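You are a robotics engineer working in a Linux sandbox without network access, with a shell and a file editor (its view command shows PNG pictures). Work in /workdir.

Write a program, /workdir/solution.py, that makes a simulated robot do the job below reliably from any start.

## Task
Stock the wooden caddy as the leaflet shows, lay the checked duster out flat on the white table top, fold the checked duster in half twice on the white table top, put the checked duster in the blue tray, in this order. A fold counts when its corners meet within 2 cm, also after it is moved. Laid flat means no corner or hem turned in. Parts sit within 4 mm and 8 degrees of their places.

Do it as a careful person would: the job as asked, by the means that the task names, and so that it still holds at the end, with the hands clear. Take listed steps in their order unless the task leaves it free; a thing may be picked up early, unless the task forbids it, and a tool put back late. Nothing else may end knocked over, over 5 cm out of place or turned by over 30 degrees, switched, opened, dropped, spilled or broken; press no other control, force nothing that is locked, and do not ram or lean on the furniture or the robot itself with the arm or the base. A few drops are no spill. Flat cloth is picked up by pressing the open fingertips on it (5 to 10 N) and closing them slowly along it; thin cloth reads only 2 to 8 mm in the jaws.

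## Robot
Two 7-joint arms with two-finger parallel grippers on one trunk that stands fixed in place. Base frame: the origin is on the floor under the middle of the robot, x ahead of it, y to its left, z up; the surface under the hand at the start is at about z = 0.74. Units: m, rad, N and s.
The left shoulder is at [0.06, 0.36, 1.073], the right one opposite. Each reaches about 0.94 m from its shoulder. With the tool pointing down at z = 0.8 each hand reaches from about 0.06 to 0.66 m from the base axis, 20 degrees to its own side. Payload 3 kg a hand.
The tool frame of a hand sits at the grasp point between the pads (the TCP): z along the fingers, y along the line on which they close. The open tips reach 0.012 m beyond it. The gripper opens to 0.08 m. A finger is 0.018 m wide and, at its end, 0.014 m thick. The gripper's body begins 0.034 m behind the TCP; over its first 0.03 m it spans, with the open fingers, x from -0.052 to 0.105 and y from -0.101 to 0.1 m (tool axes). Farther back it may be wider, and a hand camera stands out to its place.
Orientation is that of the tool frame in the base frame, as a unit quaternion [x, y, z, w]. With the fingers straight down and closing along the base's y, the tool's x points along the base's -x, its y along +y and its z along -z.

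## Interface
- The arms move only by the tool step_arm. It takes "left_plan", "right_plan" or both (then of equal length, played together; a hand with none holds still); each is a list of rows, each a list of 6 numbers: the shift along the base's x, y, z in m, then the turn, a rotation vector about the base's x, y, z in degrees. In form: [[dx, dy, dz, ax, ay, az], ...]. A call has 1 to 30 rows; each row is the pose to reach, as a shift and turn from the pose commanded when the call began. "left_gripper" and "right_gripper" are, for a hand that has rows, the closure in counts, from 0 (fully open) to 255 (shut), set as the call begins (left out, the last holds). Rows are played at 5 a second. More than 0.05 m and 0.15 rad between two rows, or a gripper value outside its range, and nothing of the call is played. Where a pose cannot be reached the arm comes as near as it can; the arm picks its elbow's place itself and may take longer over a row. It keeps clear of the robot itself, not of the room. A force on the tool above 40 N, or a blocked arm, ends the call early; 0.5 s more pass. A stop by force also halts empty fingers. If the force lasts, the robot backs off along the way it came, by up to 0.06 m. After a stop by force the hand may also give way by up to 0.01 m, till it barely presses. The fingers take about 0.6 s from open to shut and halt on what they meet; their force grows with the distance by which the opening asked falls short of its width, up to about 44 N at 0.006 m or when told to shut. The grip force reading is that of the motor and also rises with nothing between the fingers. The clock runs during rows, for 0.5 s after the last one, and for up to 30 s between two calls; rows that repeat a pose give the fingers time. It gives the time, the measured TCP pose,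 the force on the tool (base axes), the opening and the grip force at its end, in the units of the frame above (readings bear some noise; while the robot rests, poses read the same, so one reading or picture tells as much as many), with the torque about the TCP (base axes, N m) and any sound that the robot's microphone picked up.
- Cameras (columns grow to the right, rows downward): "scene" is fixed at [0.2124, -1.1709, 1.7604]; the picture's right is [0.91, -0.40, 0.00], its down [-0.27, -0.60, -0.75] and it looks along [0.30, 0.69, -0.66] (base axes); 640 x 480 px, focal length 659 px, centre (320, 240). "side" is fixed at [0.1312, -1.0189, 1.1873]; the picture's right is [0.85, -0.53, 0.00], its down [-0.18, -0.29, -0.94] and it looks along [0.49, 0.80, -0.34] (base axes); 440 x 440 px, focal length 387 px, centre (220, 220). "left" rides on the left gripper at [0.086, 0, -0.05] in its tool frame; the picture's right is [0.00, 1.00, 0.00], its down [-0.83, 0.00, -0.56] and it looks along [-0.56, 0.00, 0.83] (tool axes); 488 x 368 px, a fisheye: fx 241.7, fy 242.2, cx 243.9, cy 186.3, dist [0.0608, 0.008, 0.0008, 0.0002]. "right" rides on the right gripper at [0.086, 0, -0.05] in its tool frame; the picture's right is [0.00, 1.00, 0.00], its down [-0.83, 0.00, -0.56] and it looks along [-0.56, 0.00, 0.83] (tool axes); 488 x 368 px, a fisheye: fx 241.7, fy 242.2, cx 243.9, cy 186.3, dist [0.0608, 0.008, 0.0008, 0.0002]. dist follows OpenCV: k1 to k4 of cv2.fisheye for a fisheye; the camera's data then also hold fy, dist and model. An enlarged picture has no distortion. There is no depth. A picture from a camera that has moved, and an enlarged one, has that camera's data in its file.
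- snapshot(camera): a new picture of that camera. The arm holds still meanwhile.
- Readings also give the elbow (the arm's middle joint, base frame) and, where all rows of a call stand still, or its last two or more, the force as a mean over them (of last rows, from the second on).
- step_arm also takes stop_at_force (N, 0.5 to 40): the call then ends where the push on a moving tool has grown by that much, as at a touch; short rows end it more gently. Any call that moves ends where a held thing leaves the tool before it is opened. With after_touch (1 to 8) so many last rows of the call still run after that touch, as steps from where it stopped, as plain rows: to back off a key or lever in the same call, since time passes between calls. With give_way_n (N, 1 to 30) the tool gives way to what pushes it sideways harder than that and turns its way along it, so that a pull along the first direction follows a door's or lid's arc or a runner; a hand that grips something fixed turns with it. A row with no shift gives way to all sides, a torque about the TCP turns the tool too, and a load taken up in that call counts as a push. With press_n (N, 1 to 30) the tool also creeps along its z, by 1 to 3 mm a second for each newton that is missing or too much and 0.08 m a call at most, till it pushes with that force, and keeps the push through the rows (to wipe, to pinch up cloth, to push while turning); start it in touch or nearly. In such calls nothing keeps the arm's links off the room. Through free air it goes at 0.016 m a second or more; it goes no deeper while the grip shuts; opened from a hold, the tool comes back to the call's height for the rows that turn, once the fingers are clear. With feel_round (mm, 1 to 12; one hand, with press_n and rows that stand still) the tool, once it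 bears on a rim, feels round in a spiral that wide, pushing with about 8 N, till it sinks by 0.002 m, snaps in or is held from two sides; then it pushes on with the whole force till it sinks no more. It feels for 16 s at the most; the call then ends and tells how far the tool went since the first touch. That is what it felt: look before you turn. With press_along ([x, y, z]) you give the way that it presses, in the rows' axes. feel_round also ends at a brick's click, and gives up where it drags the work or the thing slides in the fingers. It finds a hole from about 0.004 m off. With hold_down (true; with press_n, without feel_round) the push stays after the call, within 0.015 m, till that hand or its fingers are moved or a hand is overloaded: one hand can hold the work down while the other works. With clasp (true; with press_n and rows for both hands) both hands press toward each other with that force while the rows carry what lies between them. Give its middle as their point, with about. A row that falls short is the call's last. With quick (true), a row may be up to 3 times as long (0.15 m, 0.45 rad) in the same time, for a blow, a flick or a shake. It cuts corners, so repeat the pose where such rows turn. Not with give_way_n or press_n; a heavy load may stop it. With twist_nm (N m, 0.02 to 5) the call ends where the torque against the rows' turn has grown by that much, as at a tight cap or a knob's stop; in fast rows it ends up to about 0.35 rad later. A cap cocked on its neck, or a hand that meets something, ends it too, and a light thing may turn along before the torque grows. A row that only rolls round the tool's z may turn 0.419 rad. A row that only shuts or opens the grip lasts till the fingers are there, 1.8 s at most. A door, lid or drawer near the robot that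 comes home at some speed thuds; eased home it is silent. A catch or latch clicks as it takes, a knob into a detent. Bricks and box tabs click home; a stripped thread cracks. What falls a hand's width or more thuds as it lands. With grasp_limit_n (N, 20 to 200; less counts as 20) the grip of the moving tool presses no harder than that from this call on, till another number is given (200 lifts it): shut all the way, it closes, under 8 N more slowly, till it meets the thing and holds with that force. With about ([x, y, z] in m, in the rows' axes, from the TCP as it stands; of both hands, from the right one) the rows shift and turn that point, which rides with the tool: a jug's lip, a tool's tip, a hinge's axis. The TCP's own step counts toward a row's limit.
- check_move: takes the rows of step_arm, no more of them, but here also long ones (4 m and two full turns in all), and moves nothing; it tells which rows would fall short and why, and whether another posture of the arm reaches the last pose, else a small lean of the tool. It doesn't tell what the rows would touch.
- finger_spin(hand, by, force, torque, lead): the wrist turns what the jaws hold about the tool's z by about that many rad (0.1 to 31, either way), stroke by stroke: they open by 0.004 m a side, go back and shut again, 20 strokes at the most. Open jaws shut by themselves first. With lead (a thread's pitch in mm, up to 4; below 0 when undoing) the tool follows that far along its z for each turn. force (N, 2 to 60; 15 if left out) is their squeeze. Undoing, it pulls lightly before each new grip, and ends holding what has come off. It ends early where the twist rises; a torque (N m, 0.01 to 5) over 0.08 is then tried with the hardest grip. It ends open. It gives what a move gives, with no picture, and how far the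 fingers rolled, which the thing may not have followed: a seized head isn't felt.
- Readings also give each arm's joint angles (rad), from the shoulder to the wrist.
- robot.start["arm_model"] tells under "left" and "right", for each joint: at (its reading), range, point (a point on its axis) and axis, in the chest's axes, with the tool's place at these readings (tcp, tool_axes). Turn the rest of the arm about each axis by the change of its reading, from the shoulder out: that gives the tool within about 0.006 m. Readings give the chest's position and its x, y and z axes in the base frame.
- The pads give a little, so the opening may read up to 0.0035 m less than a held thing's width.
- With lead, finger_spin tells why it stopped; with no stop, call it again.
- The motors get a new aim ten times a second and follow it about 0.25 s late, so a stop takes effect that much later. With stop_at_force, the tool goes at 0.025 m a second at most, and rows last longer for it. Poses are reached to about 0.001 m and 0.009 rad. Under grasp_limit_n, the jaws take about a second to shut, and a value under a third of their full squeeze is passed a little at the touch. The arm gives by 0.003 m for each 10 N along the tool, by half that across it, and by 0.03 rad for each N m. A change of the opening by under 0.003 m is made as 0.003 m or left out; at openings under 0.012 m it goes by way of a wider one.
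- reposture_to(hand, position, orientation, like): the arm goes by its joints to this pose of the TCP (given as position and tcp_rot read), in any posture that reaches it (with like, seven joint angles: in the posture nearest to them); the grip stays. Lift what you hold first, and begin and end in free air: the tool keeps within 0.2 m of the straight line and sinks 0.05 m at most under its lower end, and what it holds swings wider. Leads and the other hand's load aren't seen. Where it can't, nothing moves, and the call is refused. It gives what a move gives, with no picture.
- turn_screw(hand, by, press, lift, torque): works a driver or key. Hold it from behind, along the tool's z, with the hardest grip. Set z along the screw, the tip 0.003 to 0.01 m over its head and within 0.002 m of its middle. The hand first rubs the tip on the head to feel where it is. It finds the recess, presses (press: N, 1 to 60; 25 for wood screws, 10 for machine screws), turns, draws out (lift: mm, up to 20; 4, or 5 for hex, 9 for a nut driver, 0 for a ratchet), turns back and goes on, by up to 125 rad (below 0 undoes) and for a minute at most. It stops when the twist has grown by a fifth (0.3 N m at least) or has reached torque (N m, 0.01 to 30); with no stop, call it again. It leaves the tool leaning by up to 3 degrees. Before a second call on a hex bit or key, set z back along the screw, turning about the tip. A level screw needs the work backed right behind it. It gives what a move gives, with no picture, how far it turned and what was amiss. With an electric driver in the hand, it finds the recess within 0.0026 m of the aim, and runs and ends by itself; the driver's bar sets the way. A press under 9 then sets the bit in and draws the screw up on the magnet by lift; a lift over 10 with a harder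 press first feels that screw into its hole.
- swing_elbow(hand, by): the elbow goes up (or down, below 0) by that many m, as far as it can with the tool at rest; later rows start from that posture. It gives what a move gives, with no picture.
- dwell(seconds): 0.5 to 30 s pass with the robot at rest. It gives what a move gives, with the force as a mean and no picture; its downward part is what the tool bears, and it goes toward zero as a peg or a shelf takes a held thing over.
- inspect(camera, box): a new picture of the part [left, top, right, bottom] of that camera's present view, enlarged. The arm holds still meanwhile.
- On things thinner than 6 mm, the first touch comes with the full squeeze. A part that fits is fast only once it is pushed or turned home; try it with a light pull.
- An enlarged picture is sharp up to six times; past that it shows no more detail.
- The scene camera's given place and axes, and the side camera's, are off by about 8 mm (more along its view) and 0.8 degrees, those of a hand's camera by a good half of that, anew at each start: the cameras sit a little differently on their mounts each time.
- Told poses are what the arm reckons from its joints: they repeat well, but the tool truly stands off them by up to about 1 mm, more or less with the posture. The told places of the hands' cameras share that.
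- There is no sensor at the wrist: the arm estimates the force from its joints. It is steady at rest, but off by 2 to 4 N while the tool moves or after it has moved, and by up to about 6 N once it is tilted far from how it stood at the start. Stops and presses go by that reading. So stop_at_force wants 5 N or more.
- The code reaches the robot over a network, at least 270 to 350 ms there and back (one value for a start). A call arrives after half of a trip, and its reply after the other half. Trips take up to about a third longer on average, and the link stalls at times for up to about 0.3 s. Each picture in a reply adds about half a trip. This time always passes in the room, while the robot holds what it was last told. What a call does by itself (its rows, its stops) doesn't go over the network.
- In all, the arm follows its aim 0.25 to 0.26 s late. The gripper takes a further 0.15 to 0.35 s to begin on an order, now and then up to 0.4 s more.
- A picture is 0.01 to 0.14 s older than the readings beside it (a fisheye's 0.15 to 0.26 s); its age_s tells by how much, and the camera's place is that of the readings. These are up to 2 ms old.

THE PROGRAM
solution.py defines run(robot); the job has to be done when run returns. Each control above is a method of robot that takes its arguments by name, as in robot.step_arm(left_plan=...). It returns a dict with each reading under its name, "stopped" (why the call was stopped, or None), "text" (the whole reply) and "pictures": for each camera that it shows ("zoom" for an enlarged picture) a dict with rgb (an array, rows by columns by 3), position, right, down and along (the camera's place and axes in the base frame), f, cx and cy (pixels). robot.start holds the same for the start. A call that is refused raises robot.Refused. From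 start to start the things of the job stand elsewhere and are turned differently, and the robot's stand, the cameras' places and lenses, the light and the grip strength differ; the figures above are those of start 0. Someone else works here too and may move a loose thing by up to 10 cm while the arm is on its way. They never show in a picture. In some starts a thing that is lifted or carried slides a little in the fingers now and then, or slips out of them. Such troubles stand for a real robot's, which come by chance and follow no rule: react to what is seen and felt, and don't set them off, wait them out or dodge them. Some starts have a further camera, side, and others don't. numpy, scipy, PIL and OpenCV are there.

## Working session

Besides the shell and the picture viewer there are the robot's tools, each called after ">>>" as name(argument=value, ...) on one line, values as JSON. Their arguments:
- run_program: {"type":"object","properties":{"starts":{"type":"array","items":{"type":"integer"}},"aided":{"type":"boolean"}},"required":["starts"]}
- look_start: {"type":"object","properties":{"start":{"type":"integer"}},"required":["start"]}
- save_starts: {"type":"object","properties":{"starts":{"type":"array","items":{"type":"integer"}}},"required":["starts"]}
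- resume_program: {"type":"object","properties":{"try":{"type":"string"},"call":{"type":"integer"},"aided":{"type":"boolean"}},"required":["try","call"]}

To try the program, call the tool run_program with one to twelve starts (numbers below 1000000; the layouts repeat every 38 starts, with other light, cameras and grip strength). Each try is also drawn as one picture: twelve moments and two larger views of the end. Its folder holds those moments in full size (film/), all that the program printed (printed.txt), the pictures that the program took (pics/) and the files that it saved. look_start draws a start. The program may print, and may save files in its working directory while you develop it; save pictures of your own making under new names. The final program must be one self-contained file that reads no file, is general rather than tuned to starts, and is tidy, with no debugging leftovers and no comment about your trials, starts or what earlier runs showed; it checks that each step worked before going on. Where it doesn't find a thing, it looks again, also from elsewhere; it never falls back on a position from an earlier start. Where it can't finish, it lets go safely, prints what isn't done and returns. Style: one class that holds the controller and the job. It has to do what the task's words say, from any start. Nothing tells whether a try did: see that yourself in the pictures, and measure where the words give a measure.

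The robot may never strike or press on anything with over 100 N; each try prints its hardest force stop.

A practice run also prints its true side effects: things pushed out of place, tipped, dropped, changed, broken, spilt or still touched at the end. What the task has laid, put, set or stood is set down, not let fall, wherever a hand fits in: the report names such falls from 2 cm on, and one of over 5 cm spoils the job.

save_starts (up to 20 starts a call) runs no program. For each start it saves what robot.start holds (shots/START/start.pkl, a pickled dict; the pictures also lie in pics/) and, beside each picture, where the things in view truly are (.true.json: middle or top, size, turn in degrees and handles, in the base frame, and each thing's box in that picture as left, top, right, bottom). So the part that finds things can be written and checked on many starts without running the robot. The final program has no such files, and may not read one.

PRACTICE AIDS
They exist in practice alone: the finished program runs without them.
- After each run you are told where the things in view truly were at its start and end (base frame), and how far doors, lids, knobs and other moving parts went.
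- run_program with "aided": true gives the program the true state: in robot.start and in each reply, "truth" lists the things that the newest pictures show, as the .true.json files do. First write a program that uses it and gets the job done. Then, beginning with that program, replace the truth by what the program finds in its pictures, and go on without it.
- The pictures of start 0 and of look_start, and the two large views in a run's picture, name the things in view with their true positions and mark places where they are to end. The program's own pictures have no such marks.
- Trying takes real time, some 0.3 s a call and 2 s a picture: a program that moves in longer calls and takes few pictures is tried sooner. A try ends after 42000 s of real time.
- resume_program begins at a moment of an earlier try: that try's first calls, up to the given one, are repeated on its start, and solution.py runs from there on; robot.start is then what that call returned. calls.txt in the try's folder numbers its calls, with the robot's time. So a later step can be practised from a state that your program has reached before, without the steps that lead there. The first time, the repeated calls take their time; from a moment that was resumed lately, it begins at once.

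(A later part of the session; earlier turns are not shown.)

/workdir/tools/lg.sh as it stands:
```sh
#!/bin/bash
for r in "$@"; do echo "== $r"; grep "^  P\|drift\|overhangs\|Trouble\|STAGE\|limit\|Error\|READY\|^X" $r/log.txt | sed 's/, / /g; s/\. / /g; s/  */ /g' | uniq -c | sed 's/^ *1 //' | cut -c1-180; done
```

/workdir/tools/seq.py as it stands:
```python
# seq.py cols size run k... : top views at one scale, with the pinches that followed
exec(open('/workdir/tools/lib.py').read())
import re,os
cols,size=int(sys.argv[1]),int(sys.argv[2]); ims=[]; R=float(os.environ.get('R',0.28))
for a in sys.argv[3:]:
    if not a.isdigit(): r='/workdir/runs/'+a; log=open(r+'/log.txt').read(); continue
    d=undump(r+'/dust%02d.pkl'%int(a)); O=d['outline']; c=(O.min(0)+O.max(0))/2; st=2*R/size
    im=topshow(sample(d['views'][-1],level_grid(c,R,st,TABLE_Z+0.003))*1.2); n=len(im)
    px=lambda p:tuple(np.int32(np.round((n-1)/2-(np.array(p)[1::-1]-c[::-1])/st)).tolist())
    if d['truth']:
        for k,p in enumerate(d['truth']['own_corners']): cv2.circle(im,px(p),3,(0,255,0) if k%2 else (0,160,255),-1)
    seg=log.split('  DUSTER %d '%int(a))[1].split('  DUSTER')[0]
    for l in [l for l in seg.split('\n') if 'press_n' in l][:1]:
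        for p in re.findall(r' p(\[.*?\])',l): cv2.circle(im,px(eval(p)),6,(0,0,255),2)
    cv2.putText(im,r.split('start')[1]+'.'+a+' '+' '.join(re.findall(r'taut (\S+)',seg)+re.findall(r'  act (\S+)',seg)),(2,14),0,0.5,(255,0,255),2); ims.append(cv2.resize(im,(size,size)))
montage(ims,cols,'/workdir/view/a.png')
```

View /workdir/view/a.png

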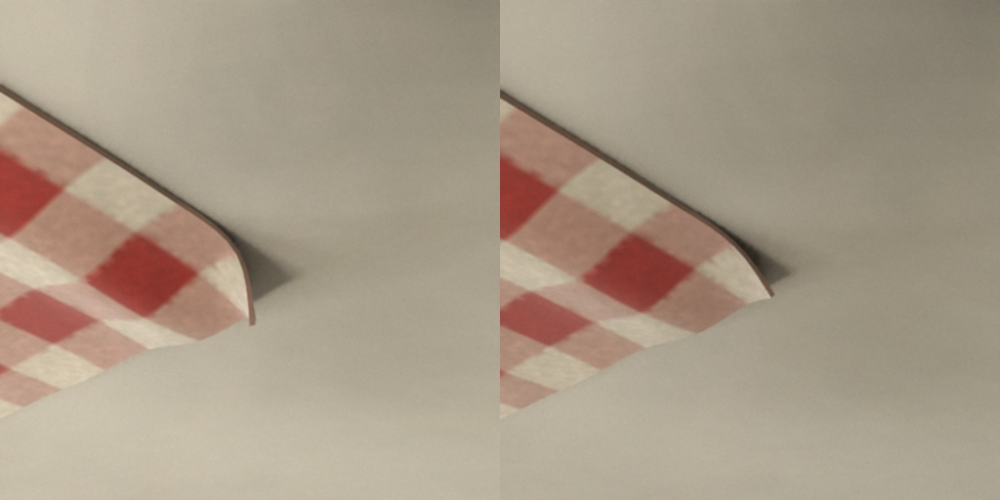

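```bash
cd /workdir/tools && ./lg.sh ../runs/112_start268 ../runs/112_start273 ../runs/112_start274 | grep -v "overhangs\|Trouble with the [yrgbwa]\|REFUSED\|STAGE\|get there" | cut -c1-175
```

```text
== ../runs/112_start268
 P start [[-6 153 13] [-10 -159 0] [405 161 1] [396 -155 1]] l [ 8 141 56.] w79.8 r [ 8 -140 56.] w80.1 draw 91
 P shut [[13 146 43] [18 -158 25] [400 152 1] [376 -162 1]] l [ 17 141 16.] w2.1 r [ 17 -140 16.] w2.4 draw 91
 drift [-10.7772 -2.5356] -0.017 1.8055516
 P apex [[103 146 226] [99 -156 202] [305 157 1] [293 -156 1]] l [103 142 199.] w2.1 r [ 99 -139 194.] w2.4 draw 91
 P over [[291 145 37] [275 -157 19] [308 158 1] [300 -154 1]] l [291 140 10.] w2.1 r [ 276 -140 11.] w2.4 draw 91
 P start [[-7 6 -1] [-11 -4 1] [303 6 1] [302 -9 1]] l [ 8 -12 56.] w79.4 r [ 8 -184 56.] w80.1 draw 16
 P shut [[15 -5 38] [17 -11 30] [300 11 1] [301 -7 1]] l [ 17 -13 16.] w2.4 r [ 17 -184 16.] w2.8 draw 16
 drift [0.6531 7.9991] 0.055 1.7590723
 P apex [[125 -2 166] [124 -9 158] [283 15 1] [284 -3 1]] l [125 -10 144.] w2.4 r [ 129 -181 149.] w2.8 draw 16
 P over [[261 6 32] [261 0 24] [286 18 1] [289 -3 1]] l [262 -1 10.] w2.4 r [ 281 -172 13.] w3.5 draw 16
READY
 P start [[-11 9 1] [2 2 12] [-11 0 20] [-10 -11 -2]] l [ 8 184 59.] w79.8 r [ 8 8 59.] w39.9 draw 16
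 P shut [[17 12 29] [17 5 33] [15 3 46] [14 -10 39]] l [ 17 184 20.] w3.8 r [17 8 19.] w3.5 draw 16
Trouble hook missed
 P start [[-14 8 -2] [-1 1 11] [-14 0 14] [-14 -9 -3]] l [ 8 183 59.] w79.4 r [ 8 8 59.] w30.4 draw 16
 P shut [[15 14 35] [17 3 36] [13 5 48] [13 -5 43]] l [ 17 182 19.] w4.2 r [16 8 19.] w3.8 draw 16
 P hang [[109 14 206] [111 3 206] [111 4 219] [109 -6 214]] l [110 183 190.] w4.2 r [110 8 190.] w3.8 draw 16
 P over [[113 -232 32] [115 -243 31] [115 -242 44] [113 -251 40]] l [115 -65 20.] w4.2 r [ 114 -238 15.] w3.8 draw 16
== ../runs/112_start273
Trouble repinch
Trouble slide stopped
Trouble slide stopped
 P start [[-11 158 5] [-13 -155 0] [404 154 1] [398 -157 1]] l [ 8 142 56.] w79.7 r [ 7 -134 56.] w79.7 draw 17
 P shut [[16 156 32] [14 -150 42] [404 154 1] [398 -157 1]] l [ 17 142 16.] w1.9 r [ 17 -133 16.] w1.9 draw 17
 drift [ 3.7002 -10.2603] -0.032 1.812755
 P apex [[176 152 213] [175 -154 222] [396 144 1] [381 -166 1]] l [176 138 197.] w1.9 r [ 175 -138 195.] w1.9 draw 17
 P over [[378 137 27] [366 -168 36] [395 145 1] [394 -166 1]] l [378 124 11.] w1.9 r [ 366 -152 10.] w1.9 draw 17
 P start [[-11 0 1] [-5 -1 3] [302 2 1] [305 -1 4]] l [ 8 -18 56.] w80.0 r [ 8 -186 56.] w80.0 draw 0
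 P shut [[15 -12 36] [16 -14 38] [299 5 1] [302 3 5]] l [ 17 -19 17.] w2.7 r [ 17 -186 16.] w1.9 draw 0
Trouble hook missed
 P start [[-13 5 1] [-12 0 3] [298 -2 1] [302 -4 5]] l [ 8 -10 56.] w79.8 r [ 8 -179 56.] w79.5 draw 0
 P shut [[15 -5 35] [15 -15 42] [297 0 1] [299 -2 5]] l [ 17 -10 16.] w2.7 r [ 17 -179 16.] w2.6 draw 0
 drift [-1.0425 2.5288] -0.005 1.7555803
 P apex [[139 -10 163] [140 -19 169] [298 0 1] [300 -2 5]] l [140 -15 143.] w2.7 r [ 138 -184 140.] w2.6 draw 0
 P over [[278 -12 31] [278 -21 38] [309 0 1] [311 -2 4]] l [278 -17 11.] w3.0 r [ 274 -185 13.] w3.4 draw 0
READY
 P start [[-14 9 7] [-8 5 8] [-10 -6 4] [-6 -8 -2]] l [ 8 190 59.] w80.0 r [ 9 13 59.] w40.0 draw 0
 P shut [[15 10 39] [18 2 33] [19 -5 31] [19 -7 23]] l [ 17 190 20.] w4.2 r [17 12 19.] w4.2 draw 0
 P hang [[109 11 210] [110 3 204] [110 -4 201] [109 -5 194]] l [110 191 191.] w4.2 r [110 13 190.] w4.2 draw 0
 P over [[111 -237 35] [112 -244 29] [111 -251 26] [110 -253 20]] l [111 -57 17.] w4.5 r [ 111 -235 16.] w4.5 draw 0
== ../runs/112_start274
Trouble bare
 P start [[-7 159 1] [-9 -153 12] [408 156 1] [399 -162 8]] l [ 8 138 56.] w80.1 r [ 9 -137 56.] w80.1 draw 95
 P shut [[16 154 33] [18 -156 26] [403 146 1] [386 -171 6]] l [ 17 139 15.] w1.8 r [ 17 -138 16.] w2.7 draw 95
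 drift [-8.4902 -6.7538] -0.024 1.8529662
 P apex [[100 153 216] [99 -158 206] [307 149 1] [291 -168 6]] l [100 137 198.] w1.8 r [ 98 -139 196.] w2.7 draw 95
 P over [[291 145 28] [280 -166 20] [309 148 1] [304 -170 10]] l [290 129 11.] w1.8 r [ 280 -147 11.] w2.7 draw 95
 P start [[-7 4 2] [-10 -3 1] [296 4 10] [310 -5 4]] l [ 8 -15 56.] w79.8 r [ 8 -188 56.] w80.1 draw 8
 P shut [[10 5 3] [-4 2 1] [297 7 1] [310 -8 5]] l [ 17 -15 16.] w0.0 r [ 17 -189 16.] w2.7 draw 8
Trouble hook missed
 P start [[7 2 2] [-12 -1 -1] [293 7 1] [307 -7 5]] l [ 8 -17 56.] w80.1 r [ 8 -189 56.] w79.8 draw 3
 P shut [[21 2 11] [17 2 29] [293 4 1] [307 -10 5]] l [ 17 -18 17.] w2.1 r [ 17 -189 16.] w2.7 draw 3
Trouble hook missed
 P start [[1 -2 2] [-16 -5 -1] [285 12 1] [300 -4 5]] l [ 8 -21 56.] w79.5 r [ 8 -192 55.] w80.1 draw 0
 P shut [[20 1 11] [16 0 29] [286 10 1] [301 -6 5]] l [ 17 -21 16.] w2.1 r [ 17 -192 16.] w2.7 draw 0
Trouble hook missed
Trouble with the duster: its hem could not be taken
      2 Trouble repinch
 raise RuntimeError("it would not stay folded")
RuntimeError: it would not stay folded
```

```bash
cd /workdir/tools && R=0.135 python3 seq.py 3 520 112_start273 20 23 112_start268 13 112_start270 31 33 107_start232 14
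```

```text
(no output)
```

View /workdir/view/a.png

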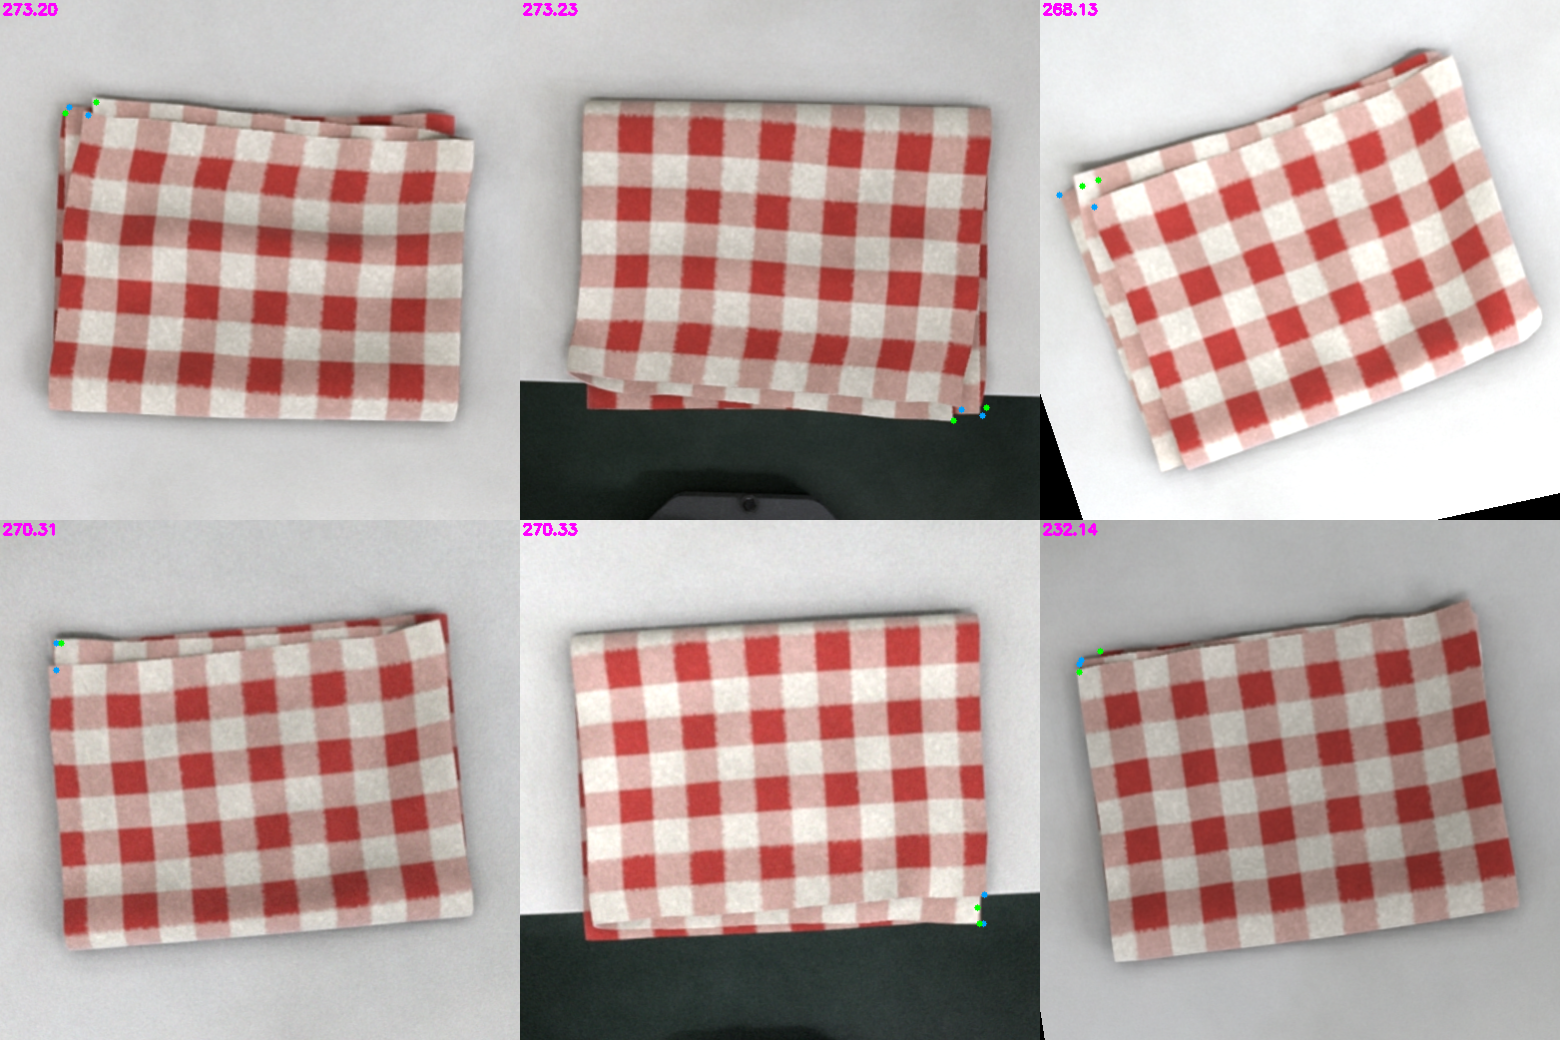

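```bash
cd /workdir && sed -n 1,76p dev/g0.py | cut -c1-220 | grep -n -i "tilt\|for .* in (" | head -20; cat dev/g2.py | cut -c1-240; cat dev/g1.py dev/g3.py; cat tools/feas7.py
```

```text
11:    T=[np.c_[to_base(F,np.c_[prof[:,0],[-v]*len(prof)]),[F[2]+np.pi/2]*len(prof),PINCH_Z+prof[:,1]] for v in (ins[0],W-ins[1])]
12:    plan=job.cheapest([job.plan_pinches(dict(zip(HANDS,T[::w])),span) for w in (1,-1)])
17:def lip(j,depth,along,z,tilt,flip,w):
18:    P=tool_pose([0,0,0],j.table[2]+flip*np.pi/2,tilt*heading(j.table[2])); up=P[:3,1]*np.sign(P[:2,1]@heading(j.table[2]))
29:def hem_fold(job,C,tilt=0.55,w=0.06,ins=(0.014,0.022),back=-0.3,held=0.02,L=0.314,zend=0.012):
31:    for h,near,far,i in (('left',X[0],X[3],-ins[1]),('right',X[1],X[2],ins[0])):
33:        rows=[(-0.035,a,0.05,tilt,w),(-0.035,a,-0.024,tilt,w),(-0.004,a,-0.024,tilt,w),(-0.004,a,0.002,tilt,w),(-0.003,a,0.002,tilt,0),
34:              (0.012,a,0.025,tilt,0),(D/2,(a+b)/2,0.42*D,0,0),(D-0.03,b,0.04,back,0),(D,b,zend,back,0)]
35:        P[h]=[(0,[lip(job,*r[:4],f,r[4]) for r in rows]) for f in (1,-1)]
42:def edge_fold(job,C,tilt=0.6,w=0.07,span=0.048,inset=0.03,air=0.5,held=0.016,along=-0.1,off=0.0):
46:    for f in (1,-1):
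47:        pre=[lip(job,d,M[1],z,tilt,f,o) for d,z,o in ((-0.035,0.06,w),(-0.035,-0.022,w),(-0.008,-0.022,w),(-0.003,0.002,w),(-0.002,0.002,0))]
51:        P['right'].append((0,[shifted(first,u) for u in (0.08,0.03,0.03,0.03,0.007)]+[upright(r[[0,1,3]],r[2])@rel for r in rows]))
62:def lip2(j,depth,along,z,tilt,flip,w,lean):
63:    P=tool_pose([0,0,0],j.table[2]+flip*np.pi/2,to_base([0,0,j.table[2]],[tilt,lean])); up=P[:3,1]*np.sign(P[:2,1]@heading(j.table[2]))
65:def hem_take(job,C,tilt=0.25,w=0.08,low=-0.014,ins=(0.016,0.016),held=0.016):
67:    for h,near,far,i in (('left',X[0],X[3],-ins[1]),('right',X[1],X[2],ins[0])):
68:        a,b,D=near[1]+i,far[1]+i,far[0]-held; t=min(tilt,0.3)
69:        rows=[(-0.03,a,0.05,tilt,w),(-0.03,a,low,tilt,w),(-0.008,a,low,tilt,w),(-0.002,a,low+0.005,tilt,w),(-0.002,a,0.002,tilt,w),(0.01,a,0.003,t,w),(0.01,a,0.004,t,0),
71:        P[h]=[(ln,[lip2(job,*r[:4],f,r[4],-SIDE[h]*ln) for r in rows]) for f in (1,-1) for ln in (0,0.2,0.4)]
def lipt(job,place,yaw,lean,row):
    x,z,w,t=row[0]/1000,row[1]/1000,row[2]/1000,(row[3] if len(row)>3 else HOOK_TILT)
    P=tool_pose([0,0,0],place[2]+yaw,t*heading(place[2])+lean*heading(place[2]+yaw)); up=P[:3,1]*np.sign(P[:2,1]@heading(place[2]))
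    return rigid(P[:3,:3],at_height(to_base(place,[x,0]),TABLE_Z+z)-0.012*P[:3,2]+w/2*up)
def rel(job,tag):
    job.order('inspect',camera='scene',box=[200,100,560,400]) if tag in('hang',) else None
    F=np.array([*to_base(job.table,[-TABLE_HALF[0],0]),job.table[2]]); D=TC(job); X=np.c_[to_local(F,D),D[:,2]-TABLE_Z]*1000
    if not hasattr(job,'lay'): job.lay=np.argsort(X[:,2])
    X=X[job.lay]; print('X',tag,'B1 x%d'%X[0,0],np.round(X[1:]-X[0]).astype(int).tolist(),'w %.1f %.1f'%tuple(1000*job.opening(h) for h in HANDS))
def trial(job,goal,name,track,over,pics=()):
    C=job.line_up(QUARTER_HALF,to_base(goal,[STOW_OVER-over,0,goal[2]])); print('X ==',name,over); rel(job,'start'); ch={}
    for h,p in zip(HANDS,job.hook_places(C)):
        ch[h]=[(2*abs(l),[lipt(job,p,y,l,r) for r in [(track[0][0],50,80),*track,(35,45,0,0),(90,122,0,0),(110,192,0,0),(170,157,0,0),(60,47,0,0),(10,13,0,0)]]) for y,l in grid([-np.pi/2,np.pi/2],[0,.2,-.2,.4,-.4])]
    plan=job.cheapest([job.plan(ch,FULL_OPEN,0.0,swings=(0.0,-0.5,0.5,-1.0,1.0,-1.4,1.4))]); job.take_up(plan); job.follow(plan,0,2,0.015,opening=0.08)
    for k,r in enumerate(track[1:],2):
        job.follow(plan,k,k+1,0.004,opening=r[2]/1000,grasp_limit_n=200)
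        if k-len(track)-1 in pics or k==len(track): job.order('inspect',camera='right',box=[124,90,364,330]); job.keep(job.readings['pictures']['zoom']['rgb'],name+str(r))
    rel(job,'shut'); n=len(track)+1
    job.follow(plan,n,n+3,0.015); job.follow(plan,n+3,None,0.015); job.order('inspect',camera='right',box=[124,90,364,330]); rel(job,'laid'); job.keep(job.readings['pictures']['zoom']['rgb'],'laid')
    job.set_jaws(plan,0.03); job.nudge(dict.fromkeys(plan,-0.035*heading(goal[2]))); job.withdraw(plan)
def keeper(job):
    job.kept=0
    def keep(im,t):
        im=cv2.resize(np.ascontiguousarray(im[::-1,::-1,::-1]),(400,400),interpolation=cv2.INTER_AREA); cv2.putText(im,t,(3,20),0,0.7,(255,0,255),2); cv2.imwrite('k%03d.jpg'%job.kept,im); job.kept+=1
    job.keep=keep
def run(robot):
    job=resume(robot); job.loose=[p for p in job.loose if p.spot[1]<0.25]; job.draw=0
    try:
        job.fold(FOLDED_HALF,DOUBLE); job.stow()
    except Exception: traceback.print_exc(file=sys.stdout)
def run(robot):
    job=resume(robot); job.loose=[p for p in job.loose if p.spot[1]<0.25]; job.draw=0; keeper(job)
    pre=[(-32,-11,80),(-9,-11,80),(-1,-6,80),(-1,6,80)]; P=(-5,-3,-2)
    try:
        goal,_=job.stow_spots(); C=job.see_sheet(QUARTER_HALF)
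        job.shove(np.array([*C.mean(0),bearing(C[0]-C[1])]),goal+[0,0,np.pi],QUARTER_HALF)
        for k in range(2): trial(job,goal,'O',pre+[(3,7,60),(6,7.5,40),(9,8,20),(12,9,0)],0.0115,P)
        for k in range(2): trial(job,goal,'A',pre+[(5,10,60),(9,11,40),(13,11,20),(18,11,0)],0.0115,P)
        job.see_duster(); rel(job,'end')
    except Exception: traceback.print_exc(file=sys.stdout)
from lib import *
import sys
bad=pickle.load(open('/tmp/bad%s.pkl'%sys.argv[1],'rb')); rest=[]
for s,k,st in bad:
    j=fake(s); restore(j,st); p=j.loose[-1]; step=STOCK[k]
    ends=[j.plan_standing]+[j.plan_laying]*(not stands(p)); out=[s,k,to_local(j.table,middle_of(p)).round(3)]
    def ok(): return j.plan_pick(p,step,ends[-1:])
    if ok(): out.append('A')
    else:
        j.loose=[q for q in j.loose if q is p or length(q.spot-p.spot)>0.14]
        if ok(): out.append('B')
        else:
            c=j.caddy.copy(); R=to_base(c,along_sides(rectangle(BOARD_HALF))); n=R[length(R-middle_of(p)[:2]).argmin()]
            j.caddy=c+[*0.04*unit(n-middle_of(p)[:2]),0]
            if ok(): out.append('C')
            else: out.append('X'); j.caddy=c; rest.append((s,k,state(j)))
    print(*out,flush=True)
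pickle.dump(rest,open('/tmp/rest%s.pkl'%sys.argv[1],'wb'))
```

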